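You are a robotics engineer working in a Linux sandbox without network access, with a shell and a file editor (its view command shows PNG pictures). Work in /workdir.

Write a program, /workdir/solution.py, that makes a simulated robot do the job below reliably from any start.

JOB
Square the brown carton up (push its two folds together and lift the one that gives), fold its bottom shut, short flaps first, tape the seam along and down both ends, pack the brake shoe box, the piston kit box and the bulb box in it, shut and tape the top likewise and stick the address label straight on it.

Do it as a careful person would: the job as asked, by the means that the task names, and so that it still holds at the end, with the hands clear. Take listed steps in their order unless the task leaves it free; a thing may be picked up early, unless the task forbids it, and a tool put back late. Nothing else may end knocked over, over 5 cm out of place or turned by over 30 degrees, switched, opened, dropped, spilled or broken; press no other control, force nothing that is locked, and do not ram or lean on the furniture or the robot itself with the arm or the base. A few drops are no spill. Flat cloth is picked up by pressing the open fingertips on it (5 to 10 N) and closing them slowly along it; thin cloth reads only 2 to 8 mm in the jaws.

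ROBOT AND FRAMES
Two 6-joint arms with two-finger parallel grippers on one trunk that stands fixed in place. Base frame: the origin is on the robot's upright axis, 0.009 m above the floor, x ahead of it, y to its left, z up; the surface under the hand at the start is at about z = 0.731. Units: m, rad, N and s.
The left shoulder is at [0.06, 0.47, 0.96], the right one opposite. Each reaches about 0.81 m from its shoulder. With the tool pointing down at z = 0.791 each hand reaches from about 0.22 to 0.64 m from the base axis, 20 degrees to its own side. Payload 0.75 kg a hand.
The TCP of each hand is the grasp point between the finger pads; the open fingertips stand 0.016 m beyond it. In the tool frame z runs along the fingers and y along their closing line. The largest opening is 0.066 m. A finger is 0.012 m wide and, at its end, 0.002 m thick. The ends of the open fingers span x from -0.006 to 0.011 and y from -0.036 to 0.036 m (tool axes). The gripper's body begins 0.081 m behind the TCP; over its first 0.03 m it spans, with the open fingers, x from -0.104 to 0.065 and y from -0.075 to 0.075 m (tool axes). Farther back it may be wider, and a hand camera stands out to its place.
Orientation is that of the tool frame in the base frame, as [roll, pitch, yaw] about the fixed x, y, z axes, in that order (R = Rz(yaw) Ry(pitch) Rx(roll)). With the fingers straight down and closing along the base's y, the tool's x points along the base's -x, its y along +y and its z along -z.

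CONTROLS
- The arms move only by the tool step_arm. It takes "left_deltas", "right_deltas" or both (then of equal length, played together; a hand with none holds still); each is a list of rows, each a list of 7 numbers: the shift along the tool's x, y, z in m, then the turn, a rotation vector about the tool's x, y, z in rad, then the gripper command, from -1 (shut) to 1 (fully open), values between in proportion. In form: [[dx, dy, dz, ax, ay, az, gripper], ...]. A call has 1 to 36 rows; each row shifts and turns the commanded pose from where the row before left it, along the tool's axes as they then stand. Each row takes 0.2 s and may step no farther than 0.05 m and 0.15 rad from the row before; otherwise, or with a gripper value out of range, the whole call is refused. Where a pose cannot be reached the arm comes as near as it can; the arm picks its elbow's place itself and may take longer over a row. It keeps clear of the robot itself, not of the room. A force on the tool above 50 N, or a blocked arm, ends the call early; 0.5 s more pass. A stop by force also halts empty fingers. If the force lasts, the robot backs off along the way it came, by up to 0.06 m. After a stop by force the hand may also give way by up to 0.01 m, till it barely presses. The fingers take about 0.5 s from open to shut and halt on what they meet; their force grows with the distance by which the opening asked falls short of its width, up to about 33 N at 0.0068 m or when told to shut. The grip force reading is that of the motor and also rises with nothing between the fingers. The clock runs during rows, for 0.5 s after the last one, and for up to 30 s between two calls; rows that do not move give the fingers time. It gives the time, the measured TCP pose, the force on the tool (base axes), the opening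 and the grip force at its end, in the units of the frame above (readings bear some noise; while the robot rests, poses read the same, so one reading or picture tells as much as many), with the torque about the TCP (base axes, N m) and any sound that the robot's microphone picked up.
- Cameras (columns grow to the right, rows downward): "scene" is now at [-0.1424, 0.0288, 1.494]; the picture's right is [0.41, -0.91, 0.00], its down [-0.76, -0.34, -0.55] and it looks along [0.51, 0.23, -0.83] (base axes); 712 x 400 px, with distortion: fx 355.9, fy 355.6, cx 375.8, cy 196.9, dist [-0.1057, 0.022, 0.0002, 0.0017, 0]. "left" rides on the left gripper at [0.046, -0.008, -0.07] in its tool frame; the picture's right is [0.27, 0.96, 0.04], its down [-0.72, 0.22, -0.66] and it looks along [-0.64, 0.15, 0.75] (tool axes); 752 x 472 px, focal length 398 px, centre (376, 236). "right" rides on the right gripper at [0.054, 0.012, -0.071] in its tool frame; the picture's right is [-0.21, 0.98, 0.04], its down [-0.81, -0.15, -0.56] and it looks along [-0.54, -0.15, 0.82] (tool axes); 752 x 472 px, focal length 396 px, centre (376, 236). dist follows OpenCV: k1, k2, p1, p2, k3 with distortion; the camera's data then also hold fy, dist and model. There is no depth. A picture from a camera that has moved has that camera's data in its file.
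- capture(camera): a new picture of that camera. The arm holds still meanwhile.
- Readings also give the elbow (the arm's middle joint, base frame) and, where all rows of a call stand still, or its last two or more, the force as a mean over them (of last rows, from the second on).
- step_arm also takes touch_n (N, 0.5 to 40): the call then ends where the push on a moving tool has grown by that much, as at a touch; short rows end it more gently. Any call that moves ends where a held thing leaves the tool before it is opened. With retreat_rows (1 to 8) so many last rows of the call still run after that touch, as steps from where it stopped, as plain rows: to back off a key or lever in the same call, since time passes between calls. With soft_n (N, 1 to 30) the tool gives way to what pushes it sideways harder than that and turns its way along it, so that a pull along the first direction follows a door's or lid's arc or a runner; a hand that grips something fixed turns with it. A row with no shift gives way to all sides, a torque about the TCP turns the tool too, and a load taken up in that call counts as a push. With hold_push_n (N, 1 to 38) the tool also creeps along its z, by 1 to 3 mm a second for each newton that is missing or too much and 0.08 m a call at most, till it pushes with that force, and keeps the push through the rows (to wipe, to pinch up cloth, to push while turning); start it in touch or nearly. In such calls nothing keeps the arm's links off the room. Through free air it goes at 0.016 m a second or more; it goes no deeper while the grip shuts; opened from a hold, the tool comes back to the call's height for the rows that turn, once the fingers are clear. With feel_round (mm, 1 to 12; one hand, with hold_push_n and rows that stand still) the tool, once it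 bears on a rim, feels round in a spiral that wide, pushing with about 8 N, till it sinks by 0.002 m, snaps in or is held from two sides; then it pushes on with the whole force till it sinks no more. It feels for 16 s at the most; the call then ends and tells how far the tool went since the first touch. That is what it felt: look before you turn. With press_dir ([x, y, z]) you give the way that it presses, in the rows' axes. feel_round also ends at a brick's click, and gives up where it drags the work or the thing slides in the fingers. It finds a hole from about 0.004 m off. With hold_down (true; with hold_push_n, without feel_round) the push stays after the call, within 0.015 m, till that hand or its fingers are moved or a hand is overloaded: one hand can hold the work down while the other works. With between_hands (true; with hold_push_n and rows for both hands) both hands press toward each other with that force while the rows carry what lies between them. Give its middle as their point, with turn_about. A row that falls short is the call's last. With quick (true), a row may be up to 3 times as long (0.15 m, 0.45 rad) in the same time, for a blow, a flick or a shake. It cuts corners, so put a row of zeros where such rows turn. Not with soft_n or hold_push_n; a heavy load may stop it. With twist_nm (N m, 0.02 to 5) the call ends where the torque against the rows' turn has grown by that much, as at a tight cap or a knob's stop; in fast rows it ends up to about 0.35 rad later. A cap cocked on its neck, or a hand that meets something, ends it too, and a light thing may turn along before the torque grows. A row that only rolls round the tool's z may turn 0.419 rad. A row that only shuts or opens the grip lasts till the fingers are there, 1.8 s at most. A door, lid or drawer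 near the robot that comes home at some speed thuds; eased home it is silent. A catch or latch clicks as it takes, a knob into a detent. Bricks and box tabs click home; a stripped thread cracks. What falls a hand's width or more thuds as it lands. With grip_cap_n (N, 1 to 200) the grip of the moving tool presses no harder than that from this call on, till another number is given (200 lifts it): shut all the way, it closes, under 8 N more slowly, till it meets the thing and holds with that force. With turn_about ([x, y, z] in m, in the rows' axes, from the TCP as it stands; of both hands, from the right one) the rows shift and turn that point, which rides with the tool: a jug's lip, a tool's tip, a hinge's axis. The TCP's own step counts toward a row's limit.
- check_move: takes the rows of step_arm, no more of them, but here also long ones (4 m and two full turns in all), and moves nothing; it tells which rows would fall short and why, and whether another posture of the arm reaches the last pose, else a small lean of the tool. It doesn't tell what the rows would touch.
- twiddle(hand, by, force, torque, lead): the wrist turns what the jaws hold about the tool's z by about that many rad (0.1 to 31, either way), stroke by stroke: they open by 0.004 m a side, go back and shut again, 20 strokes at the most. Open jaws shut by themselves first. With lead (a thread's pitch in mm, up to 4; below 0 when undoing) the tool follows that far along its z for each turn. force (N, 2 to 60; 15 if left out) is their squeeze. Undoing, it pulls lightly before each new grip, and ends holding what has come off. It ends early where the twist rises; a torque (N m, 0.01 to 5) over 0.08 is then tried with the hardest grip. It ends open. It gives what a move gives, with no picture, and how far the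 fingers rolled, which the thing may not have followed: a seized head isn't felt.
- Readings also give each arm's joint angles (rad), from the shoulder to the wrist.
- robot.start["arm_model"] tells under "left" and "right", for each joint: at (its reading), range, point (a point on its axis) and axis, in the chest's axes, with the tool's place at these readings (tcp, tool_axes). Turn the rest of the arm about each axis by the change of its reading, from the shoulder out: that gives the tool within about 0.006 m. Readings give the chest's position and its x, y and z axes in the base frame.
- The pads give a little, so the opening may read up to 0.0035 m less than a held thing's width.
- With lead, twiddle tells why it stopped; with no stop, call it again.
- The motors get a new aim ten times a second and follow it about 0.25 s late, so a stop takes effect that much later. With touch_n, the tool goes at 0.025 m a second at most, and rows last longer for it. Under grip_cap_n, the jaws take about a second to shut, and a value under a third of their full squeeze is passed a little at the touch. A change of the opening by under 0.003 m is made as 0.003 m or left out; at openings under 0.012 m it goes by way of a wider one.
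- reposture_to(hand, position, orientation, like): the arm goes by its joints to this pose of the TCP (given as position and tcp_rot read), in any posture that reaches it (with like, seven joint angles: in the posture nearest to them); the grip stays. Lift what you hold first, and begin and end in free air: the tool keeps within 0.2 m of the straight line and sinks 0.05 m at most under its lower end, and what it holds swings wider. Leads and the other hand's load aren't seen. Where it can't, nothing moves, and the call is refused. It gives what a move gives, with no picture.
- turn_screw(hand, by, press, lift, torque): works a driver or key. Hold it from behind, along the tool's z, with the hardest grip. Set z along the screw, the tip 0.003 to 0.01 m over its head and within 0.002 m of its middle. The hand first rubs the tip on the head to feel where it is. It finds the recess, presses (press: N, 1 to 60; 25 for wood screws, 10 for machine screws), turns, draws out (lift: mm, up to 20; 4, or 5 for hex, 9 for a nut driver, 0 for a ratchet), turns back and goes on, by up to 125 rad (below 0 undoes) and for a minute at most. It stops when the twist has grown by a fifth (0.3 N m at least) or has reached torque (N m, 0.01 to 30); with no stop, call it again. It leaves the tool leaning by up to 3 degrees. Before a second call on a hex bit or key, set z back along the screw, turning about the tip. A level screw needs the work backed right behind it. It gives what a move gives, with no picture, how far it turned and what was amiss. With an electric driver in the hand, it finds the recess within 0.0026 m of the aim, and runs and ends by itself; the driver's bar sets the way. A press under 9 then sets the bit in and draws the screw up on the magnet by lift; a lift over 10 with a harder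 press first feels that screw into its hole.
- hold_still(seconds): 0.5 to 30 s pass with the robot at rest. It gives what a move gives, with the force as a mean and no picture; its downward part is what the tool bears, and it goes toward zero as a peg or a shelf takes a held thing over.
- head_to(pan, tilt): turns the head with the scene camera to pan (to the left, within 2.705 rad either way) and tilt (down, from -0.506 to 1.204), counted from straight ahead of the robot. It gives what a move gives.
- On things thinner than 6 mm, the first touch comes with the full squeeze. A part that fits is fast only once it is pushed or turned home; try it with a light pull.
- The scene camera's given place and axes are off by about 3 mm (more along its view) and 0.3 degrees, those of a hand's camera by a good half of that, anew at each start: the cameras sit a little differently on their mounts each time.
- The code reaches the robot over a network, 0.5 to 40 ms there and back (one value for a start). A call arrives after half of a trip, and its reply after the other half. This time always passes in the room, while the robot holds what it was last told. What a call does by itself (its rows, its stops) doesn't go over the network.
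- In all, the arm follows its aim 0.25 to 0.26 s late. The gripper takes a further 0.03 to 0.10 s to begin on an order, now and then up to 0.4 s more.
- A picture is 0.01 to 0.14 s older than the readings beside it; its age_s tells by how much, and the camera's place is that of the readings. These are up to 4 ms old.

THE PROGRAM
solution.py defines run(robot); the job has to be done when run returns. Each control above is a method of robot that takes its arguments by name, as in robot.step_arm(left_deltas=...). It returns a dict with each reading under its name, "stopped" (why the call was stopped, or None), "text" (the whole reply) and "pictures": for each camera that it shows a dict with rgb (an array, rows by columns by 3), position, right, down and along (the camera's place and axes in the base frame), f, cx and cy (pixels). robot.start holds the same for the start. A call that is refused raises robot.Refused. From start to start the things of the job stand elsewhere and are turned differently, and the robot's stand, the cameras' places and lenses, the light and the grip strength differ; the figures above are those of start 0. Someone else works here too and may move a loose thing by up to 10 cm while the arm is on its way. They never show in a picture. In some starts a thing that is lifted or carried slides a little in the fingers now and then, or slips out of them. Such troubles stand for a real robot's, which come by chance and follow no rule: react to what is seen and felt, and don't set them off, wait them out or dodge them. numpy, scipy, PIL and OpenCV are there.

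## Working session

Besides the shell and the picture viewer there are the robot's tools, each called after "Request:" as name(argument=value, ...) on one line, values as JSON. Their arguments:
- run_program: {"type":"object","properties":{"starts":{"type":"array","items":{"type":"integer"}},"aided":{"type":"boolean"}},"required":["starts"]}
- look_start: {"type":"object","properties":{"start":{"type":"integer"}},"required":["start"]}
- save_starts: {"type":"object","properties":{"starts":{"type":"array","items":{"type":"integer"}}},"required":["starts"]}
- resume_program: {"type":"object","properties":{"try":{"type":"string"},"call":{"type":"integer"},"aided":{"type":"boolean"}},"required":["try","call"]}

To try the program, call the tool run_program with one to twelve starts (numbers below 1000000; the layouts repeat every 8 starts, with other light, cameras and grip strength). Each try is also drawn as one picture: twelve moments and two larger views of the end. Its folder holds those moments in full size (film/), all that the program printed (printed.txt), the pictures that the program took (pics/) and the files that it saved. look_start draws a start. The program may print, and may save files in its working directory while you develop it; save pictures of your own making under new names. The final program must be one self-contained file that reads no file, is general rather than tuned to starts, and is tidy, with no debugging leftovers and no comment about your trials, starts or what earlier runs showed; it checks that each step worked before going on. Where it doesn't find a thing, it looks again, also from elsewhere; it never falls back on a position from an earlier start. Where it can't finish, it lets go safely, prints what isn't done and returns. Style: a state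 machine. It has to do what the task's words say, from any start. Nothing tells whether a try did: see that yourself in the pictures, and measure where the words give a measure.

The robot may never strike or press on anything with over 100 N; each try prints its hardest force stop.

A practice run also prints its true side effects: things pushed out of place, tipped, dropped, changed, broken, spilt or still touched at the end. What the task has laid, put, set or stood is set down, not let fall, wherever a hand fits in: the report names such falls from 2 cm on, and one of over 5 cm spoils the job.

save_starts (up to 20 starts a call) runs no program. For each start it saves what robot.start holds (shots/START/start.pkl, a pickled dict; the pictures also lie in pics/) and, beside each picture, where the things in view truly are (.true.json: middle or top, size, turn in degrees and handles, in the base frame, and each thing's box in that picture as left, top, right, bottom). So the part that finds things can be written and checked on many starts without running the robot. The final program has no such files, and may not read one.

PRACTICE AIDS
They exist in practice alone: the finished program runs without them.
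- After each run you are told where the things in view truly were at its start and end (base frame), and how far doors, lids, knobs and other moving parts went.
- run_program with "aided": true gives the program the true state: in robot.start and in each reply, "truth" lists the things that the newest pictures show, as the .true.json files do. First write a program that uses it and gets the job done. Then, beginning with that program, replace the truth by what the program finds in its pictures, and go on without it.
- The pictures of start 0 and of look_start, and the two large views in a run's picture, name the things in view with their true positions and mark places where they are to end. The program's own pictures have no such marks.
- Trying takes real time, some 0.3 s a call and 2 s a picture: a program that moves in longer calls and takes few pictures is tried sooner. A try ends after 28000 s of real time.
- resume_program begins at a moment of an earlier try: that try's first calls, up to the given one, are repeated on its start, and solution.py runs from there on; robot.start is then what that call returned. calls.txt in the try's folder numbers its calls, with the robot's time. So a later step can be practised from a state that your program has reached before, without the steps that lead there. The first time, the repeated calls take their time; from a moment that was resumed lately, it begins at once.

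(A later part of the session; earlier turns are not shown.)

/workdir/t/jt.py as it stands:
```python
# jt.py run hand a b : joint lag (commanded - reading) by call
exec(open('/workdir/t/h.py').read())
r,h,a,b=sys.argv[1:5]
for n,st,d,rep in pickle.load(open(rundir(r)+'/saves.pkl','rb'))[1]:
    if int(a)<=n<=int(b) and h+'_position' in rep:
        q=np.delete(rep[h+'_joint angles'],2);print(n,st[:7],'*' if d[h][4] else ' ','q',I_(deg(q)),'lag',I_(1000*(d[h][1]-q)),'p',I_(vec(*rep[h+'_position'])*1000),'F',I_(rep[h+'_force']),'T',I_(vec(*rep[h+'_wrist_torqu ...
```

Request:
run_program(starts=[102,103,104,105,106,107,108,109,110,111], aided=true)

```text
start 102: the program ran to its end; ended at 1159 s after 569 calls; force stops 0; side effects: none; picture: runs/140_start102/film.png
truly, at the start (base frame, m): brown carton middle [0.451, -0.105, 0.737], turned -105.0 degrees; brake shoe box middle [0.476, 0.147, 0.758], turned 62.0 degrees; brown carton inside top [0.408, -0.094, 0.814], turned -105.0 degrees; piston kit box middle [0.391, 0.169, 0.759], turned 65.0 degrees; bulb box middle [0.555, 0.093, 0.756], turned -115.0 degrees; address label middle [0.657, 0.089, 0.81], turned -105.0 degrees; brown carton left bottom flap middle [0.378, -0.049, 0.744], turned to 0.0 degrees (shut 90.0, open 0.0); brown carton left wall middle [0.46, -0.071, 0.744], turned to 2.0 degrees (shut 90.0, open 0.0); brown carton front bottom flap middle [0.365, -0.082, 0.737], turned to 0.0 degrees (shut 90.0, open 0.0); brown carton back bottom flap middle [0.327, -0.227, 0.746], turned to 0.0 degrees (shut 90.0, open 0.0); brown carton back wall middle [0.413, -0.25, 0.746], turned to 178.0 degrees (shut 90.0, open 0.0); brown carton left top flap middle [0.542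, -0.092, 0.744], turned to 0.0 degrees (shut 90.0, open 0.0); label feeder middle [0.682, 0.083, 0.773], turned -105.0 degrees; brown carton front top flap middle [0.537, -0.127, 0.737], turned to 0.0 degrees (shut 90.0, open 0.0); brown carton back top flap middle [0.499, -0.272, 0.746], turned to 0.0 degrees (shut 90.0, open 0.0)
truly, at the end (base frame, m): address label middle [0.416, -0.115, 0.84], turned -148.0 degrees; brown carton right top flap middle [0.457, -0.18, 0.834], turned to 90.0 degrees (shut 90.0, open 0.0); brown carton back top flap middle [0.386, -0.138, 0.838], turned to 90.3 degrees (shut 90.0, open 0.0); brown carton back wall middle [0.353, -0.158, 0.788], turned to 90.5 degrees (shut 90.0, open 0.0); brown carton right wall middle [0.477, -0.212, 0.788], turned to 89.5 degrees (shut 90.0, open 0.0); red tape gun middle [0.403, -0.477, 0.764], turned -29.0 degrees; brown carton front top flap middle [0.451, -0.096, 0.838], turned to 90.3 degrees (shut 90.0, open 0.0); brown carton left top flap middle [0.38, -0.054, 0.834], turned to 90.0 degrees (shut 90.0, open 0.0)
truly, parts that move: brown carton left bottom flap turns from 90 (shut) to 0 (open) degrees: 0 at the start, 0 to 130.6 on the way, 89.8 at the end; brown carton left wall turns from 90 (shut) to 0 (open) degrees: 2 at the start, 2 to 135 on the way, 89.5 at the end; brown carton front bottom flap turns from 90 (shut) to 0 (open) degrees: 0 at the start, 0 to 90.3 on the way, 90 at the end; brown carton back bottom flap turns from 90 (shut) to 0 (open) degrees: 0 at the start, 0 to 90.3 on the way, 90 at the end; brown carton back wall turns from 90 (shut) to 0 (open) degrees: 178 at the start, 45 to 178 on the way, 90.5 at the end; brown carton left top flap turns from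 90 (shut) to 0 (open) degrees: 0 at the start, 0 to 121.5 on the way, 90 at the end; brown carton front top flap turns from 90 (shut) to 0 (open) degrees: 0 at the start, -1 to 90.3 on the way, 90.3 at the end; brown carton back top flap turns from 90 (shut) to 0 (open) degrees: 0 at the start, -2.4 to 90.3 on the way, 90.3 at the end

start 103: the program ran to its end; ended at 1142 s after 569 calls; force stops 0; side effects: none; picture: runs/140_start103/film.png
truly, at the start (base frame, m): brown carton middle [0.45, -0.101, 0.735], turned -104.0 degrees; brake shoe box middle [0.383, 0.111, 0.753], turned -89.0 degrees; brown carton inside top [0.406, -0.091, 0.812], turned -104.0 degrees; piston kit box middle [0.535, 0.115, 0.755], turned 61.0 degrees; bulb box middle [0.459, 0.134, 0.751], turned 67.0 degrees; address label middle [0.654, 0.095, 0.808], turned -104.0 degrees; brown carton back bottom flap middle [0.327, -0.225, 0.744], turned to 0.0 degrees (shut 90.0, open 0.0); brown carton back wall middle [0.413, -0.247, 0.744], turned to 178.0 degrees (shut 90.0, open 0.0); brown carton front bottom flap middle [0.363, -0.08, 0.735], turned to 0.0 degrees (shut 90.0, open 0.0); brown carton left bottom flap middle [0.376, -0.047, 0.742], turned to 0.0 degrees (shut 90.0, open 0.0); brown carton left wall middle [0.458, -0.067, 0.742], turned to 2.0 degrees (shut 90.0, open 0.0); brown carton back top flap middle [0.499, -0.269, 0.744], turned to 0.0 degrees (shut 90.0, open 0.0); brown carton front top flap middle [0.536, -0.123, 0.735], turned to 0.0 degrees (shut 90.0, open 0.0); brown carton left top flap middle [0.54, -0.088, 0.742], turned to 0.0 degrees (shut 90.0, open 0.0)
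truly, at the end (base frame, m): brown carton middle [0.488, -0.08, 0.785], turned -59.0 degrees; address label middle [0.421, -0.12, 0.838], turned -149.0 degrees; brown carton right top flap middle [0.46, -0.183, 0.832], turned to 90.0 degrees (shut 90.0, open 0.0); brown carton back top flap middle [0.39, -0.141, 0.836], turned to 90.3 degrees (shut 90.0, open 0.0); brown carton back wall middle [0.357, -0.16, 0.785], turned to 90.7 degrees (shut 90.0, open 0.0); brown carton right wall middle [0.48, -0.216, 0.785], turned to 89.3 degrees (shut 90.0, open 0.0); brown carton front top flap middle [0.455, -0.099, 0.836], turned to 90.3 degrees (shut 90.0, open 0.0); red tape gun middle [0.407, -0.499, 0.762], turned -111.0 degrees; brown carton left top flap middle [0.385, -0.057, 0.832], turned to 90.0 degrees (shut 90.0, open 0.0)
truly, parts that move: brown carton back bottom flap turns from 90 (shut) to 0 (open) degrees: 0 at the start, -1 to 90.3 on the way, 90 at the end; brown carton back wall turns from 90 (shut) to 0 (open) degrees: 178 at the start, 45 to 178 on the way, 90.7 at the end; brown carton front bottom flap turns from 90 (shut) to 0 (open) degrees: 0 at the start, 0 to 90.3 on the way, 90 at the end; brown carton left bottom flap turns from 90 (shut) to 0 (open) degrees: 0 at the start, -0.1 to 127.9 on the way, 89.8 at the end; brown carton left wall turns from 90 (shut) to 0 (open) degrees: 2 at the start, 2 to 135 on the way, 89.3 at the end; brown carton back top flap turns from 90 (shut) to 0 (open) degrees: 0 at the start, -1.6 to 90.4 on the way, 90.3 at the end; brown carton front top flap turns from 90 (shut) to 0 (open) degrees: 0 at the start, -0.7 to 90.3 on the way, 90.3 at the end; brown carton left top flap turns from 90 (shut) to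 0 (open) degrees: 0 at the start, 0 to 121.6 on the way, 90 at the end

start 104: the program ran to its end; ended at 1711 s after 854 calls; force stops 2, the hardest at 87 N; side effects: pa leaflet is still touched; picture: runs/140_start104/film.png
truly, at the start (base frame, m): brown carton middle [0.451, -0.077, 0.733], turned -102.0 degrees; brake shoe box middle [0.369, 0.165, 0.751], turned -101.0 degrees; brown carton inside top [0.407, -0.068, 0.81], turned -102.0 degrees; piston kit box middle [0.481, 0.194, 0.752], turned -119.0 degrees; bulb box middle [0.538, 0.12, 0.749], turned -104.0 degrees; address label middle [0.648, 0.126, 0.806], turned -102.0 degrees; brown carton back bottom flap middle [0.333, -0.205, 0.742], turned to 0.0 degrees (shut 90.0, open 0.0); brown carton front bottom flap middle [0.364, -0.059, 0.733], turned to 0.0 degrees (shut 90.0, open 0.0); brown carton back wall middle [0.42, -0.224, 0.742], turned to 178.0 degrees (shut 90.0, open 0.0); brown carton left bottom flap middle [0.375, -0.025, 0.74], turned to 0.0 degrees (shut 90.0, open 0.0); brown carton left wall middle [0.459, -0.043, 0.74], turned to 2.0 degrees (shut 90.0, open 0.0); brown carton back top flap middle [0.506, -0.243, 0.742], turned to 0.0 degrees (shut 90.0, open 0.0); brown carton front top flap middle [0.538, -0.096, 0.733], turned to 0.0 degrees (shut 90.0, open 0.0); brown carton left top flap middle [0.542, -0.061, 0.74], turned to 0.0 degrees (shut 90.0, open 0.0); label feeder middle [0.674, 0.12, 0.769], turned -102.0 degrees; red tape gun middle [0.403, -0.457, 0.76], turned -69.0 degrees
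truly, at the end (base frame, m): brown carton middle [0.415, -0.032, 0.783], turned -48.0 degrees; brake shoe box middle [0.417, -0.124, 0.758], turned 42.0 degrees; address label middle [0.649, 0.126, 0.806], turned -102.0 degrees; brown carton left wall middle [0.283, -0.001, 0.784], turned to 89.5 degrees (shut 90.0, open 0.0); brown carton left top flap middle [0.309, -0.029, 0.83], turned to 90.0 degrees (shut 90.0, open 0.0); brown carton right top flap middle [0.408, -0.139, 0.83], turned to 90.0 degrees (shut 90.0, open 0.0); brown carton right wall middle [0.434, -0.167, 0.784], turned to 89.5 degrees (shut 90.0, open 0.0); brown carton front top flap middle [0.387, -0.057, 0.834], turned to 90.3 degrees (shut 90.0, open 0.0); brown carton back top flap middle [0.33, -0.11, 0.834], turned to 90.3 degrees (shut 90.0, open 0.0); brown carton back wall middle [0.302, -0.136, 0.784], turned to 90.5 degrees (shut 90.0, open 0.0); carton leaflet middle [0.577, -0.088, 0.83], turned -136.0 degrees; red tape gun middle [0.412, -0.489, 0.76], turned -69.0 degrees; label feeder middle [0.674, 0.12, 0.769], turned -102.0 degrees
truly, parts that move: brown carton back bottom flap turns from 90 (shut) to 0 (open) degrees: 0 at the start, 0 to 90.3 on the way, 90 at the end; brown carton front bottom flap turns from 90 (shut) to 0 (open) degrees: 0 at the start, 0 to 90.3 on the way, 90 at the end; brown carton back wall turns from 90 (shut) to 0 (open) degrees: 178 at the start, 45 to 178 on the way, 90.5 at the end; brown carton left bottom flap turns from 90 (shut) to 0 (open) degrees: 0 at the start, 0 to 128.9 on the way, 89.8 at the end; brown carton left wall turns from 90 (shut) to 0 (open) degrees: 2 at the start, 2 to 135 on the way, 89.5 at the end; brown carton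 back top flap turns from 90 (shut) to 0 (open) degrees: 0 at the start, -1 to 90.3 on the way, 90.3 at the end; brown carton front top flap turns from 90 (shut) to 0 (open) degrees: 0 at the start, -1.1 to 90.3 on the way, 90.3 at the end; brown carton left top flap turns from 90 (shut) to 0 (open) degrees: 0 at the start, 0 to 122 on the way, 90 at the end
tape: the tape gun does not hang straight in the jaws
check_tape: the tape does not run along the whole seam and down both ends
check_tape: the tape does not run along the whole seam and down both ends
tape: the tape gun does not hang straight in the jaws
tape: the roller has caught on the carton
shift: stopped in row 3 (right hand): the force on the tool passed its limit at 87 N (the readings are from after the stop); the commanded pose is now the measured one
shift: stopped in row 4 (right hand): the force on the tool passed its limit at 54 N (the readings are from after the stop); the commanded pose is now the measured one

start 105: the program ran to its end; ended at 1161 s after 564 calls; force stops 0; side effects: none; picture: runs/140_start105/film.png
truly, at the start (base frame, m): brake shoe box middle [0.297, 0.317, 0.769], turned -70.0 degrees; brown carton inside top [0.302, 0.033, 0.827], turned -64.0 degrees; piston kit box middle [0.38, 0.297, 0.77], turned -79.0 degrees; bulb box middle [0.448, 0.305, 0.767], turned -91.0 degrees; address label middle [0.546, 0.308, 0.824], turned -106.0 degrees; brown carton back wall middle [0.408, -0.082, 0.759], turned to 178.0 degrees (shut 90.0, open 0.0); brown carton left wall middle [0.326, 0.084, 0.757], turned to 2.0 degrees (shut 90.0, open 0.0); brown carton back bottom flap middle [0.328, -0.121, 0.759], turned to 0.0 degrees (shut 90.0, open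 0.0); brown carton front bottom flap middle [0.262, 0.014, 0.75], turned to 0.0 degrees (shut 90.0, open 0.0); brown carton left bottom flap middle [0.25, 0.047, 0.757], turned to 0.0 degrees (shut 90.0, open 0.0); brown carton back top flap middle [0.488, -0.042, 0.759], turned to 0.0 degrees (shut 90.0, open 0.0); brown carton front top flap middle [0.422, 0.092, 0.75], turned to 0.0 degrees (shut 90.0, open 0.0); brown carton left top flap middle [0.403, 0.122, 0.757], turned to 0.0 degrees (shut 90.0, open 0.0); label feeder middle [0.571, 0.301, 0.786], turned -106.0 degrees; carton leaflet middle [0.689, -0.02, 0.881], turned -89.0 degrees; red tape gun middle [0.474, -0.348, 0.777], turned 41.0 degrees
truly, at the end (base frame, m): address label middle [0.421, -0.097, 0.853], turned -144.0 degrees; brown carton back top flap middle [0.389, -0.117, 0.851], turned to 90.3 degrees (shut 90.0, open 0.0); brown carton right top flap middle [0.463, -0.155, 0.848], turned to 90.0 degrees (shut 90.0, open 0.0); red tape gun middle [0.477, -0.353, 0.777], turned 41.0 degrees; brown carton back wall middle [0.358, -0.139, 0.801], turned to 90.2 degrees (shut 90.0, open 0.0); brown carton right wall middle [0.485, -0.186, 0.801], turned to 89.8 degrees (shut 90.0, open 0.0); brown carton front top flap middle [0.452, -0.072, 0.851], turned to 90.3 degrees (shut 90.0, open 0.0); brown carton left top flap middle [0.377, -0.035, 0.848], turned to 90.0 degrees (shut 90.0, open 0.0); label feeder middle [0.571, 0.301, 0.786], turned -106.0 degrees
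truly, parts that move: brown carton back wall turns from 90 (shut) to 0 (open) degrees: 178 at the start, 45 to 178 on the way, 90.2 at the end; brown carton left wall turns from 90 (shut) to 0 (open) degrees: 2 at the start, 2 to 135 on the way, 89.8 at the end; brown carton back bottom flap turns from 90 (shut) to 0 (open) degrees: 0 at the start, 0 to 90.3 on the way, 90 at the end; brown carton front bottom flap turns from 90 (shut) to 0 (open) degrees: 0 at the start, 0 to 90.3 on the way, 90 at the end; brown carton left bottom flap turns from 90 (shut) to 0 (open) degrees: 0 at the start, 0 to 127.8 on the way, 89.8 at the end; brown carton back top flap turns from 90 (shut) to 0 (open) degrees: 0 at the start, -1.9 to 90.3 on the way, 90.3 at the end; brown carton front top flap turns from 90 (shut) to 0 (open) degrees: 0 at the start, -1.2 to 90.3 on the way, 90.3 at the end; brown carton left top flap turns from 90 (shut) to 0 (open) degrees: 0 at the start, 0 to 121.8 on the way, 90 at the end

start 106: the program ran to its end; ended at 655 s after 337 calls; force stops 0; side effects: none; picture: runs/140_start106/film.png
truly, at the start (base frame, m): brown carton middle [0.442, -0.044, 0.735], turned -92.0 degrees; brake shoe box middle [0.481, 0.22, 0.755], turned -77.0 degrees; brown carton inside top [0.398, -0.042, 0.812], turned -92.0 degrees; piston kit box middle [0.571, 0.183, 0.756], turned -102.0 degrees; bulb box middle [0.65, 0.227, 0.753], turned -93.0 degrees; address label middle [0.742, 0.218, 0.809], turned -97.0 degrees; brown carton left bottom flap middle [0.359, -0.005, 0.742], turned to 0.0 degrees (shut 90.0, open 0.0); brown carton front bottom flap middle [0.353, -0.04, 0.735], turned to 0.0 degrees (shut 90.0, open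 0.0); brown carton back bottom flap middle [0.347, -0.19, 0.744], turned to 0.0 degrees (shut 90.0, open 0.0); brown carton left wall middle [0.444, -0.009, 0.742], turned to 2.0 degrees (shut 90.0, open 0.0); brown carton back wall middle [0.436, -0.194, 0.744], turned to 178.0 degrees (shut 90.0, open 0.0); brown carton left top flap middle [0.528, -0.013, 0.742], turned to 0.0 degrees (shut 90.0, open 0.0); brown carton front top flap middle [0.531, -0.048, 0.735], turned to 0.0 degrees (shut 90.0, open 0.0); brown carton back top flap middle [0.524, -0.198, 0.744], turned to 0.0 degrees (shut 90.0, open 0.0)
truly, at the end (base frame, m): brown carton middle [0.351, -0.162, 0.86], turned -43.0 degrees; brake shoe box middle [0.481, 0.22, 0.755], turned -77.0 degrees; brown carton inside top [0.403, -0.106, 0.905], turned -43.0 degrees; piston kit box middle [0.571, 0.183, 0.756], turned -102.0 degrees; bulb box middle [0.65, 0.227, 0.753], turned -93.0 degrees; address label middle [0.742, 0.218, 0.809], turned -97.0 degrees; brown carton front bottom flap middle [0.377, -0.134, 0.91], turned to 90.2 degrees (shut 90.0, open 0.0); brown carton right bottom flap middle [0.456, -0.156, 0.907], turned to 90.0 degrees (shut 90.0, open 0.0); brown carton right wall middle [0.485, -0.182, 0.86], turned to 90.7 degrees (shut 90.0, open 0.0); brown carton back bottom flap middle [0.428, -0.077, 0.91], turned to 90.3 degrees (shut 90.0, open 0.0); brown carton left bottom flap middle [0.349, -0.055, 0.907], turned to 90.0 degrees (shut 90.0, open 0.0); brown carton front top flap middle [0.351, -0.162, 0.771], turned to 0.7 degrees (shut 90.0, open 0.0); brown carton left wall middle [0.321, -0.029, 0.86], turned to 90.7 degrees (shut 90.0, open 0.0); brown carton right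 top flap middle [0.485, -0.182, 0.775], turned to 0.0 degrees (shut 90.0, open 0.0); brown carton back wall middle [0.454, -0.049, 0.86], turned to 89.3 degrees (shut 90.0, open 0.0); red tape gun middle [0.531, -0.427, 0.762], turned -29.0 degrees
truly, parts that move: brown carton left bottom flap turns from 90 (shut) to 0 (open) degrees: 0 at the start, 0 to 127.6 on the way, 90 at the end; brown carton front bottom flap turns from 90 (shut) to 0 (open) degrees: 0 at the start, -0.7 to 90.3 on the way, 90.2 at the end; brown carton back bottom flap turns from 90 (shut) to 0 (open) degrees: 0 at the start, -1 to 90.3 on the way, 90.3 at the end; brown carton left wall turns from 90 (shut) to 0 (open) degrees: 2 at the start, 2 to 135 on the way, 90.7 at the end; brown carton back wall turns from 90 (shut) to 0 (open) degrees: 178 at the start, 45 to 178 on the way, 89.3 at the end; brown carton left top flap turns from 90 (shut) to 0 (open) degrees: 0 at the start, 0 to 0 on the way, -0 at the end; brown carton front top flap turns from 90 (shut) to 0 (open) degrees: 0 at the start, -0.4 to 2.4 on the way, 0.7 at the end; brown carton back top flap turns from 90 (shut) to 0 (open) degrees: 0 at the start, -1.5 to 0.7 on the way, 0 at the end
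check_tape: the tape does not run along the whole seam and down both ends
shift: the right hand cannot reach that far
shift: the right hand cannot reach that far
shift: the right hand cannot reach that far
shift: the right hand cannot reach that far
shift: the right hand cannot reach that far
Not done: shut and tape the bottom; pack the boxes; shut and tape the top; stick the label on

start 107: the program ran to its end; ended at 1144 s after 567 calls; force stops 0; side effects: none; picture: runs/140_start107/film.png
truly, at the start (base frame, m): brown carton middle [0.428, 0.043, 0.735], turned -87.0 degrees; brake shoe box middle [0.302, 0.265, 0.755], turned -77.0 degrees; brown carton inside top [0.383, 0.041, 0.811], turned -87.0 degrees; piston kit box middle [0.388, 0.317, 0.757], turned -77.0 degrees; bulb box middle [0.465, 0.276, 0.753], turned -92.0 degrees; address label middle [0.573, 0.283, 0.808], turned -82.0 degrees; brown carton front bottom flap middle [0.339, 0.038, 0.735], turned to 0.0 degrees (shut 90.0, open 0.0); brown carton left bottom flap middle [0.341, 0.074, 0.741], turned to 0.0 degrees (shut 90.0, open 0.0); brown carton back bottom flap middle [0.348, -0.111, 0.744], turned to 0.0 degrees (shut 90.0, open 0.0); brown carton left wall middle [0.426, 0.078, 0.741], turned to 2.0 degrees (shut 90.0, open 0.0); brown carton back wall middle [0.436, -0.106, 0.744], turned to 178.0 degrees (shut 90.0, open 0.0); brown carton left top flap middle [0.511, 0.083, 0.741], turned to 0.0 degrees (shut 90.0, open 0.0); brown carton front top flap middle [0.516, 0.049, 0.735], turned to 0.0 degrees (shut 90.0, open 0.0); label feeder middle [0.598, 0.287, 0.77], turned -82.0 degrees; brown carton back top flap middle [0.525, -0.101, 0.744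], turned to 0.0 degrees (shut 90.0, open 0.0); carton leaflet middle [0.701, -0.019, 0.866], turned -90.0 degrees
truly, at the end (base frame, m): brown carton middle [0.475, -0.062, 0.785], turned -56.0 degrees; address label middle [0.409, -0.105, 0.838], turned -146.0 degrees; brown carton right top flap middle [0.453, -0.166, 0.832], turned to 90.0 degrees (shut 90.0, open 0.0); brown carton back top flap middle [0.38, -0.127, 0.836], turned to 90.3 degrees (shut 90.0, open 0.0); brown carton back wall middle [0.348, -0.148, 0.785], turned to 90.2 degrees (shut 90.0, open 0.0); brown carton right wall middle [0.474, -0.198, 0.785], turned to 89.8 degrees (shut 90.0, open 0.0); brown carton front top flap middle [0.444, -0.084, 0.836], turned to 90.3 degrees (shut 90.0, open 0.0); red tape gun middle [0.505, -0.348, 0.762], turned -6.0 degrees; brown carton left top flap middle [0.371, -0.044, 0.832], turned to 90.0 degrees (shut 90.0, open 0.0)
truly, parts that move: brown carton front bottom flap turns from 90 (shut) to 0 (open) degrees: 0 at the start, 0 to 90.3 on the way, 90 at the end; brown carton left bottom flap turns from 90 (shut) to 0 (open) degrees: 0 at the start, 0 to 130.7 on the way, 89.9 at the end; brown carton back bottom flap turns from 90 (shut) to 0 (open) degrees: 0 at the start, 0 to 90.3 on the way, 90 at the end; brown carton left wall turns from 90 (shut) to 0 (open) degrees: 2 at the start, 2 to 135 on the way, 89.8 at the end; brown carton back wall turns from 90 (shut) to 0 (open) degrees: 178 at the start, 45 to 178 on the way, 90.2 at the end; brown carton left top flap turns from 90 (shut) to 0 (open) degrees: 0 at the start, 0 to 122.1 on the way, 90 at the end; brown carton front top flap turns from 90 (shut) to 0 (open) degrees: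 0 at the start, -1.5 to 90.3 on the way, 90.3 at the end; brown carton back top flap turns from 90 (shut) to 0 (open) degrees: 0 at the start, -1.7 to 90.3 on the way, 90.3 at the end

start 108: the program ran to its end; ended at 1167 s after 593 calls; force stops 0; side effects: none; picture: runs/140_start108/film.png
truly, at the start (base frame, m): brown carton middle [0.413, -0.099, 0.747], turned -83.0 degrees; brake shoe box middle [0.404, 0.141, 0.767], turned -93.0 degrees; brown carton inside top [0.369, -0.105, 0.824], turned -83.0 degrees; piston kit box middle [0.57, 0.072, 0.769], turned 48.0 degrees; bulb box middle [0.506, 0.172, 0.765], turned 95.0 degrees; address label middle [0.685, 0.166, 0.82], turned -104.0 degrees; brown carton left bottom flap middle [0.324, -0.075, 0.754], turned to 0.0 degrees (shut 90.0, open 0.0); brown carton front bottom flap middle [0.325, -0.11, 0.747], turned to 0.0 degrees (shut 90.0, open 0.0); brown carton left wall middle [0.408, -0.064, 0.754], turned to 2.0 degrees (shut 90.0, open 0.0); brown carton back bottom flap middle [0.344, -0.259, 0.756], turned to 0.0 degrees (shut 90.0, open 0.0); brown carton back wall middle [0.432, -0.248, 0.756], turned to 178.0 degrees (shut 90.0, open 0.0); brown carton left top flap middle [0.493, -0.053, 0.754], turned to 0.0 degrees (shut 90.0, open 0.0); brown carton front top flap middle [0.501, -0.088, 0.747], turned to 0.0 degrees (shut 90.0, open 0.0); brown carton back top flap middle [0.52, -0.236, 0.756], turned to 0.0 degrees (shut 90.0, open 0.0); red tape gun middle [0.388, -0.441, 0.774], turned -45.0 degrees; label feeder middle [0.71, 0.16, 0.783], turned -104.0 degrees
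truly, at the end (base frame, m): brown carton middle [0.485, -0.074, 0.798], turned -56.0 degrees; address label middle [0.422, -0.122, 0.85], turned -146.0 degrees; brown carton back top flap middle [0.391, -0.14, 0.848], turned to 90.3 degrees (shut 90.0, open 0.0); brown carton right top flap middle [0.463, -0.178, 0.844], turned to 90.0 degrees (shut 90.0, open 0.0); red tape gun middle [0.382, -0.435, 0.774], turned -48.0 degrees; brown carton back wall middle [0.359, -0.161, 0.798], turned to 90.7 degrees (shut 90.0, open 0.0); brown carton right wall middle [0.485, -0.21, 0.798], turned to 89.3 degrees (shut 90.0, open 0.0); brown carton front top flap middle [0.454, -0.095, 0.848], turned to 90.3 degrees (shut 90.0, open 0.0); brown carton left top flap middle [0.381, -0.056, 0.844], turned to 90.0 degrees (shut 90.0, open 0.0)
truly, parts that move: brown carton left bottom flap turns from 90 (shut) to 0 (open) degrees: 0 at the start, 0 to 128 on the way, 89.8 at the end; brown carton front bottom flap turns from 90 (shut) to 0 (open) degrees: 0 at the start, 0 to 90.3 on the way, 90 at the end; brown carton left wall turns from 90 (shut) to 0 (open) degrees: 2 at the start, 2 to 135 on the way, 89.3 at the end; brown carton back bottom flap turns from 90 (shut) to 0 (open) degrees: 0 at the start, -0.7 to 90.3 on the way, 90 at the end; brown carton back wall turns from 90 (shut) to 0 (open) degrees: 178 at the start, 45 to 178 on the way, 90.7 at the end; brown carton left top flap turns from 90 (shut) to 0 (open) degrees: 0 at the start, 0 to 121.7 on the way, 90 at the end; brown carton front top flap turns from 90 (shut) to 0 (open) degrees: 0 at the start, -1.1 to 90.3 on the way, 90.3 at the end; brown carton back top flap turns from 90 (shut) to 0 (open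) degrees: 0 at the start, -2.5 to 90.3 on the way, 90.3 at the end
pick_box: the brake shoe box has moved

start 109: the program ran to its end; ended at 1178 s after 577 calls; force stops 0; side effects: none; picture: runs/140_start109/film.png
truly, at the start (base frame, m): brown carton middle [0.446, -0.056, 0.748], turned -101.0 degrees; brake shoe box middle [0.664, 0.099, 0.766], turned 97.0 degrees; brown carton inside top [0.402, -0.047, 0.825], turned -101.0 degrees; piston kit box middle [0.432, 0.139, 0.768], turned 97.0 degrees; bulb box middle [0.569, 0.195, 0.764], turned -89.0 degrees; address label middle [0.741, 0.217, 0.822], turned -128.0 degrees; brown carton front bottom flap middle [0.359, -0.038, 0.748], turned to 0.0 degrees (shut 90.0, open 0.0); brown carton back bottom flap middle [0.329, -0.185, 0.757], turned to 0.0 degrees (shut 90.0, open 0.0); brown carton left bottom flap middle [0.369, -0.005, 0.755], turned to 0.0 degrees (shut 90.0, open 0.0); brown carton back wall middle [0.416, -0.203, 0.757], turned to 178.0 degrees (shut 90.0, open 0.0); brown carton left wall middle [0.453, -0.022, 0.755], turned to 2.0 degrees (shut 90.0, open 0.0); brown carton front top flap middle [0.533, -0.074, 0.748], turned to 0.0 degrees (shut 90.0, open 0.0); brown carton back top flap middle [0.503, -0.22, 0.757], turned to 0.0 degrees (shut 90.0, open 0.0); brown carton left top flap middle [0.536, -0.038, 0.755], turned to 0.0 degrees (shut 90.0, open 0.0); red tape gun middle [0.481, -0.432, 0.776], turned 28.0 degrees
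truly, at the end (base frame, m): address label middle [0.422, -0.105, 0.851], turned -144.0 degrees; brown carton back top flap middle [0.393, -0.126, 0.849], turned to 90.3 degrees (shut 90.0, open 0.0); brown carton right top flap middle [0.466, -0.162, 0.846], turned to 90.0 degrees (shut 90.0, open 0.0); brown carton back wall middle [0.362, -0.148, 0.799], turned to 90.9 degrees (shut 90.0, open 0.0); red tape gun middle [0.479, -0.438, 0.776], turned 28.0 degrees; brown carton right wall middle [0.489, -0.193, 0.799], turned to 89.1 degrees (shut 90.0, open 0.0); brown carton front top flap middle [0.454, -0.078, 0.849], turned to 90.3 degrees (shut 90.0, open 0.0); brown carton left top flap middle [0.38, -0.042, 0.846], turned to 90.0 degrees (shut 90.0, open 0.0)
truly, parts that move: brown carton front bottom flap turns from 90 (shut) to 0 (open) degrees: 0 at the start, 0 to 90.3 on the way, 90 at the end; brown carton back bottom flap turns from 90 (shut) to 0 (open) degrees: 0 at the start, 0 to 90.3 on the way, 90 at the end; brown carton left bottom flap turns from 90 (shut) to 0 (open) degrees: 0 at the start, 0 to 130.9 on the way, 89.8 at the end; brown carton back wall turns from 90 (shut) to 0 (open) degrees: 178 at the start, 45 to 178 on the way, 90.9 at the end; brown carton left wall turns from 90 (shut) to 0 (open) degrees: 2 at the start, 2 to 135 on the way, 89.1 at the end; brown carton front top flap turns from 90 (shut) to 0 (open) degrees: 0 at the start, -1.3 to 90.3 on the way, 90.3 at the end; brown carton back top flap turns from 90 (shut) to 0 (open) degrees: 0 at the start, -1.8 to 90.3 on the way, 90.3 at the end; brown carton left top flap turns from 90 (shut) to 0 (open) degrees: 0 at the start, 0 to 122.4 on the way, 90 at the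 end

start 110: the program ran to its end; ended at 646 s after 346 calls; force stops 0; side effects: none; picture: runs/140_start110/film.png
truly, at the start (base frame, m): brown carton middle [0.451, -0.105, 0.737], turned -105.0 degrees; brake shoe box middle [0.476, 0.147, 0.758], turned 62.0 degrees; brown carton inside top [0.408, -0.094, 0.814], turned -105.0 degrees; piston kit box middle [0.391, 0.169, 0.759], turned 65.0 degrees; bulb box middle [0.555, 0.093, 0.756], turned -115.0 degrees; address label middle [0.657, 0.089, 0.81], turned -105.0 degrees; brown carton back bottom flap middle [0.327, -0.227, 0.746], turned to 0.0 degrees (shut 90.0, open 0.0); brown carton front bottom flap middle [0.365, -0.082, 0.737], turned to 0.0 degrees (shut 90.0, open 0.0); brown carton left bottom flap middle [0.378, -0.049, 0.744], turned to 0.0 degrees (shut 90.0, open 0.0); brown carton back wall middle [0.413, -0.25, 0.746], turned to 178.0 degrees (shut 90.0, open 0.0); brown carton left wall middle [0.46, -0.071, 0.744], turned to 2.0 degrees (shut 90.0, open 0.0); brown carton back top flap middle [0.499, -0.272, 0.746], turned to 0.0 degrees (shut 90.0, open 0.0); brown carton front top flap middle [0.537, -0.127, 0.737], turned to 0.0 degrees (shut 90.0, open 0.0); brown carton left top flap middle [0.542, -0.092, 0.744], turned to 0.0 degrees (shut 90.0, open 0.0)
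truly, at the end (base frame, m): brown carton middle [0.316, -0.151, 0.862], turned -57.0 degrees; brake shoe box middle [0.476, 0.151, 0.758], turned 62.0 degrees; brown carton inside top [0.38, -0.109, 0.906], turned -57.0 degrees; piston kit box middle [0.391, 0.169, 0.759], turned 65.0 degrees; bulb box middle [0.555, 0.093, 0.756], turned -115.0 degrees; address label middle [0.657, 0.089, 0.81], turned -105.0 degrees; brown carton front bottom flap middle [0.342, -0.134, 0.936], turned to 52.7 degrees (shut 90.0, open 0.0); brown carton right bottom flap middle [0.421, -0.171, 0.91], turned to 87.3 degrees (shut 90.0, open 0.0); brown carton right wall middle [0.442, -0.202, 0.862], turned to 89.7 degrees (shut 90.0, open 0.0); brown carton back bottom flap middle [0.42, -0.084, 0.936], turned to 52.6 degrees (shut 90.0, open 0.0); brown carton left bottom flap middle [0.34, -0.047, 0.91], turned to 87.3 degrees (shut 90.0, open 0.0); brown carton right top flap middle [0.442, -0.203, 0.777], turned to -0.0 degrees (shut 90.0, open 0.0); brown carton front top flap middle [0.317, -0.15, 0.773], turned to 1.5 degrees (shut 90.0, open 0.0); brown carton back wall middle [0.445, -0.067, 0.862], turned to 90.3 degrees (shut 90.0, open 0.0); brown carton left wall middle [0.32, -0.015, 0.862], turned to 89.7 degrees (shut 90.0, open 0.0); red tape gun middle [0.591, -0.249, 0.785], turned -85.0 degrees
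truly, parts that move: brown carton back bottom flap turns from 90 (shut) to 0 (open) degrees: 0 at the start, -0.9 to 90.3 on the way, 52.6 at the end; brown carton front bottom flap turns from 90 (shut) to 0 (open) degrees: 0 at the start, 0 to 90.3 on the way, 52.7 at the end; brown carton left bottom flap turns from 90 (shut) to 0 (open) degrees: 0 at the start, 0 to 129.8 on the way, 87.3 at the end; brown carton back wall turns from 90 (shut) to 0 (open) degrees: 178 at the start, 45 to 178 on the way, 90.3 at the end; brown carton left wall turns from 90 (shut) to 0 (open) degrees: 2 at the start, 2 to 135 on the way, 89.7 at the end; brown carton back top flap turns from 90 (shut) to 0 (open) degrees: 0 at the start, -4 to 2.5 on the way, -0.4 at the end; brown carton front top flap turns from 90 (shut) to 0 (open) degrees: 0 at the start, -0.6 to 5.6 on the way, 1.5 at the end; brown carton left top flap turns from 90 (shut) to 0 (open) degrees: 0 at the start, 0 to 0 on the way, -0 at the end
right_gun: stopped in row 4 (right hand): the held thing left the tool; the commanded pose is now the measured one
take_gun: the tape gun is not to be seen as it should stand
take_gun: the tape gun is not to be seen as it should stand
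take_gun: the tape gun is not to be seen as it should stand
take_gun: the tape gun is not to be seen as it should stand
take_gun: the tape gun is not to be seen as it should stand
Not done: shut and tape the bottom; pack the boxes; shut and tape the top; stick the label on

start 111: the program ran to its end; ended at 1151 s after 569 calls; force stops 0; side effects: none; picture: runs/140_start111/film.png
truly, at the start (base frame, m): brown carton middle [0.45, -0.102, 0.735], turned -104.0 degrees; brake shoe box middle [0.383, 0.111, 0.753], turned -89.0 degrees; brown carton inside top [0.406, -0.091, 0.812], turned -104.0 degrees; piston kit box middle [0.535, 0.115, 0.755], turned 61.0 degrees; bulb box middle [0.459, 0.134, 0.751], turned 67.0 degrees; address label middle [0.654, 0.095, 0.808], turned -104.0 degrees; brown carton back bottom flap middle [0.327, -0.225, 0.744], turned to 0.0 degrees (shut 90.0, open 0.0); brown carton front bottom flap middle [0.363, -0.08, 0.735], turned to 0.0 degrees (shut 90.0, open 0.0); brown carton back wall middle [0.413, -0.247, 0.744], turned to 178.0 degrees (shut 90.0, open 0.0); brown carton left bottom flap middle [0.376, -0.047, 0.742], turned to 0.0 degrees (shut 90.0, open 0.0); brown carton left wall middle [0.458, -0.067, 0.742], turned to 2.0 degrees (shut 90.0, open 0.0); brown carton back top flap middle [0.499, -0.269, 0.744], turned to 0.0 degrees (shut 90.0, open 0.0); brown carton front top flap middle [0.536, -0.123, 0.735], turned to 0.0 degrees (shut 90.0, open 0.0); brown carton left top flap middle [0.54, -0.088, 0.742], turned to 0.0 degrees (shut 90.0, open 0.0)
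truly, at the end (base frame, m): brown carton middle [0.488, -0.078, 0.785], turned -59.0 degrees; address label middle [0.42, -0.118, 0.838], turned -149.0 degrees; brown carton right top flap middle [0.46, -0.181, 0.832], turned to 90.0 degrees (shut 90.0, open 0.0); brown carton back top flap middle [0.389, -0.138, 0.836], turned to 90.3 degrees (shut 90.0, open 0.0); brown carton back wall middle [0.357, -0.158, 0.785], turned to 90.5 degrees (shut 90.0, open 0.0); brown carton right wall middle [0.48, -0.214, 0.785], turned to 89.5 degrees (shut 90.0, open 0.0); brown carton front top flap middle [0.455, -0.097, 0.836], turned to 90.3 degrees (shut 90.0, open 0.0); red tape gun middle [0.417, -0.515, 0.762], turned -114.0 degrees; brown carton left top flap middle [0.385, -0.054, 0.832], turned to 90.0 degrees (shut 90.0, open 0.0)
truly, parts that move: brown carton back bottom flap turns from 90 (shut) to 0 (open) degrees: 0 at the start, -0.2 to 90.3 on the way, 90 at the end; brown carton front bottom flap turns from 90 (shut) to 0 (open) degrees: 0 at the start, 0 to 90.3 on the way, 90 at the end; brown carton back wall turns from 90 (shut) to 0 (open) degrees: 178 at the start, 45.2 to 178 on the way, 90.5 at the end; brown carton left bottom flap turns from 90 (shut) to 0 (open) degrees: 0 at the start, -0.1 to 127.9 on the way, 89.8 at the end; brown carton left wall turns from 90 (shut) to 0 (open) degrees: 2 at the start, 2 to 134.8 on the way, 89.5 at the end; brown carton back top flap turns from 90 (shut) to 0 (open) degrees: 0 at the start, -1.4 to 90.3 on the way, 90.3 at the end; brown carton front top flap turns from 90 (shut) to 0 (open) degrees: 0 at the start, -0.5 to 90.3 on the way, 90.3 at the end; brown carton left top flap turns from 90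 (shut) to 0 (open) degrees: 0 at the start, 0 to 122 on the way, 90 at the end
```

```bash
cd /workdir && ./LS 140 | cut -c1-170
```

```text
140_start102: == 43 done call 569 t=1159
140_start103: == 43 done call 569 t=1142
140_start104: == 69 recover call 854 t=1711
72:  [43] TROUBLE the tape gun does not hang straight in the jaws r(565,-343,1110) lag(2,-1,-4) F(10,1,-8) w18 |
254:  [120] TROUBLE the tape does not run along the whole seam and down both ends |
297:  [137] TROUBLE the tape does not run along the whole seam and down both ends |
321:  [145] TROUBLE the tape gun does not hang straight in the jaws r(587,-371,1033) lag(-1,1,0) F(4,-1,2) w19 |
348:  [153] TROUBLE the roller has caught on the carton r(512,-272,1083) lag(-24,43,-1) F(25,-14,-10) w29 |
359:  STOP 822 stopped in row 3 (right hand): the force on the tool passed its limit at 87 N (the readings are from after the stop); the commanded pose is now the measure
360:  note 822 ["left hand out of reach, approached as far as the arm can: row 3 (row 3: the arm would meet the robot's body; short by 0.012 m and 0.017 rad)"]
361:  [156] TROUBLE stopped in row 3 (right hand): the force on the tool passed its limit at 87 N (the readings are from after the stop); the commanded pose is now the me
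363:  note 830 ["left hand out of reach, approached as far as the arm can: row 1 (row 1: the arm would meet the robot's body; short by 0.014 m and 0.017 rad)"]
364:  note 832 ["left hand out of reach, approached as far as the arm can: row 1 (row 1: the arm would meet the robot's body; short by 0.015 m and 0.0 rad)"]
365:  note 834 ["left hand out of reach, approached as far as the arm can: row 1 (row 1: the arm would meet the robot's body; short by 0.016 m and 0.0 rad)"]
366:  note 836 ["left hand out of reach, approached as far as the arm can: row 1 (row 1: the arm would meet the robot's body; short by 0.014 m and 0.0 rad)"]
370:  note 851 ['the right wrist leant on something, up to 27 N']
371:  STOP 852 stopped in row 4 (right hand): the force on the tool passed its limit at 54 N (the readings are from after the stop); the commanded pose is now the measure
372:  note 852 ["left hand out of reach, approached as far as the arm can: row 3 (row 3: the arm would meet the robot's body; short by 0.012 m and 0.017 rad)", 'the right
373:  note 853 ['hardest press of base, trunk or arm so far: 31 N']
374:  note 854 ['hardest press of base, trunk or arm so far: 31 N']
375:  [158] TROUBLE stopped in row 4 (right hand): the force on the tool passed its limit at 54 N (the readings are from after the stop); the commanded pose is now the me
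140_start105: == 41 done call 564 t=1160
140_start106: == 28 done call 337 t=655
91:  [52] TROUBLE the tape does not run along the whole seam and down both ends |
97:  [54] TROUBLE the right hand cannot reach that far |
101:  [55] TROUBLE the right hand cannot reach that far |
105:  [56] TROUBLE the right hand cannot reach that far |
109:  [57] TROUBLE the right hand cannot reach that far |
113:  [58] TROUBLE the right hand cannot reach that far |
140_start107: == 41 done call 567 t=1144
140_start108: == 46 done call 593 t=1167
111:  [63] TROUBLE the brake shoe box has moved |
140_start109: == 43 done call 577 t=1178
140_start110: == 33 done call 346 t=646
67:  STOP 171 stopped in row 4 (right hand): the held thing left the tool; the commanded pose is now the measured one
68:  [39] TROUBLE stopped in row 4 (right hand): the held thing left the tool; the commanded pose is now the measured one r(449,-273,1080) lag(0,0,0) F(1,1,-2) w0 | thud
82:  [45] TROUBLE the tape gun is not to be seen as it should stand |
96:  [51] TROUBLE the tape gun is not to be seen as it should stand |
110:  [57] TROUBLE the tape gun is not to be seen as it should stand |
124:  [63] TROUBLE the tape gun is not to be seen as it should stand |
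138:  [69] TROUBLE the tape gun is not to be seen as it should stand |
140_start111: == 43 done call 569 t=1151
```

```bash
cd /workdir; ./LG 140_start110 9 11 260; python3 t/jt.py 140_start110 right 162 171 | cut -c1-130; echo; sed -n '62,73p' runs/140_start104/log.txt | sed -E 's/ F\([^)]*\)//g' | cut -c1-230
```

```text
== 9 take_gun
  [37] look tape (419,-479,762,-29) by(0,0,0) 0 0.80 | sq90 bb90 bf90 bl90 br90 tb-2 tf4 bro(324,-154,862)-57/90
  [38] look tape (417,-478,762,-28) by(-2,1,0) 0 0.83 r(357,-465,840) lag(-1,1,-2) w34 | sq90 bb90 bf90 bl90 br90 tb-2 tf4 bro(324,-154,862)-57/90 confirm
   around r(352,-463,752) lag(1,-1,-4) w34 |
   eased r(353,-463,752) lag(0,0,0) w34 |
== 10 right_gun
  [39] look carto(393,-113,859,-56) by(-5,-2,0) 89,90,93,93,90,6 0.94 r(417,-499,1054) lag(-1,2,-2) w20 | sq90 bb90 bf90 bl90 br90 tb-2 tf4 bro(324,-154,862)-57/90 droop57
  inhand 
  inhand 
  inhand 
  STOP 171 stopped in row 4 (right hand): the held thing left the tool; the commanded pose is now the measured one
  [39] TROUBLE stopped in row 4 (right hand): the held thing left the tool; the commanded pose is now the measured one r(449,-273,1080) lag(0,0,0) w0 | thud
== 11 recover
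162 take_gu * q 3,10,132,-3,40,-150 lag 1,3,1,5,-3,-6 p 347,-463,809 F 1,-1,4 T 3,22,-5 w34.0 g0
163 take_gu * q 3,21,133,-3,29,-150 lag -1,12,-4,3,-17,-6 p 346,-460,752 F -6,-1,14 T 18,11,-3 w33.5 g0
164 take_gu * q 3,21,133,-3,29,-150 lag -1,-28,-1,5,4,-9 p 346,-461,751 F 4,-1,-4 T 8,-18,-2 w33.8 g0
165 take_gu * q 3,21,133,-3,29,-150 lag -3,-28,-1,7,4,-13 p 346,-460,752 F 6,0,-2 T -14,-16,-6 w19.5 g28
166 take_gu * q -4,0,91,-2,91,-156 lag 4,-50,-10,-2,-4,6 p 410,-500,1054 F 2,1,-9 T -4,18,1 w19.5 g28
168 right_g * q 1,0,70,-3,112,-156 lag 6,-8,-18,-1,6,3 p 396,-474,1162 F -9,-1,-12 T 10,14,4 w19.5 g28
169 right_g * q 1,0,69,-3,112,-112 lag 2,-8,-13,-2,0,9 p 395,-474,1164 F -5,0,-7 T 35,22,0 w19.5 g28
170 right_g * q 8,17,72,38,99,-111 lag 3,-7,0,17,-7,-8 p 455,-294,1080 F 0,-1,0 T -8,31,14 w19.5 g28
171 right_g * q 11,14,77,38,95,-112 lag 71,-74,110,16,-105,8 p 441,-274,1074 F 1,0,1 T -3,3,2 w0.0 g22

== 10 right_gun call 170 t=337
  [41] look carto(389,-114,858,-55) by(-3,0,0) 89,90,93,94,90,4 0.95 r(391,-472,1049) lag(2,2,1) w19 | sq90 bb90 bf90 bl90 br90 tf2 bro(325,-157,858)-56/90 droop58
  inhand 
  inhand 
  inhand 
  [41] beside r(432,-248,1054) lag(1,2,0) w19 |
  [41] righted r(429,-247,1072) lag(-1,2,0) w19 |
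== 11 tape call 182 t=360
  [42] look carto(388,-114,858,-55) by(0,0,0) 89,90,95,96,90,4 0.97 r(640,-477,1399) lag(1,1,-3) w18 | sq90 bb90 bf90 bl90 tf2 bro(325,-157,858)-56/90 droop9
  aside 33 0.46
  [43] TROUBLE the tape gun does not hang straight in the jaws r(565,-343,1110) lag(2,-1,-4) w18 |
== 12 recover call 185 t=365
```

```bash
cd /workdir && cat mk2 | cut -c1-220; ls p exp | head -30
```

```text
#!/usr/bin/env python3
# mk2 [-r RUN -i SAVE] [-state S] [-stop S] [-n count] [-w watch,..] [-q] [-final]
import argparse,glob,pickle,base64,re
ap=argparse.ArgumentParser()
for o in('-r','-state','-stop'): ap.add_argument(o)
ap.add_argument('-i',type=int,default=-1);ap.add_argument('-n',type=int,default=999);ap.add_argument('-t',type=int,default=0);ap.add_argument('-w',default='brown carton');ap.add_argument('-q',action='store_true');ap.add_
a=ap.parse_args();F=sorted(glob.glob('/workdir/p/*.py'))
if a.final: s=''.join(l for f in F if 'dev' not in f for l in open(f) if not l.rstrip().endswith('#D')).rstrip()+'\n'
else:
    D=dict(troubles=a.t,call=0,saved=None,state=a.state,stop=a.stop,count=a.n,watch=a.w.split(','),pics=not a.q,reply=None)
    if a.r:
        run=sorted(glob.glob('/workdir/runs/'+a.r+'*'))[-1];st,n,blob,r=pickle.load(open(run+'/saves.pkl','rb'))[0][a.i]
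        D.update(call=n,saved=base64.b64encode(blob).decode());pickle.dump(r,open('/tmp/reply.pkl','wb'));print('resume',run.split('/')[-1],'call',n,st)
    s=''.join(open(f).read() for f in F)+f'DEV={D!r}\n'
open('/workdir/solution.py','w').write(s);compile(s,'solution.py','exec')
import dis,builtins,types,sys
m=types.ModuleType('chk');sys.modules['chk']=m;c=compile(s,'solution.py','exec');exec(c,m.__dict__)
def walk(c):
    for i in dis.get_instructions(c):
        if i.opname=='LOAD_GLOBAL' and i.argval not in m.__dict__ and not hasattr(builtins,i.argval) and i.argval!='SPY': print('UNDEFINED',i.argval,'in',c.co_name)
    for k in c.co_consts:
        if isinstance(k,types.CodeType): walk(k)
walk(c);print('built',len(s.split('\n')),'lines')
exp:
e1.py
e2.py
e3.py
e4.py
e5.py
e5b.py
e5c.py
e6.py
e7.py
e8.py
e9.py
f1.py
f2.py
f3.py
f4.py
f5.py
f6.py
f7.py
f8.py
f9.py
g1.py
g2.py
g3.py
g4.py
g5.py
g6.py
g7.py
h1.py
tape_probe.py
```

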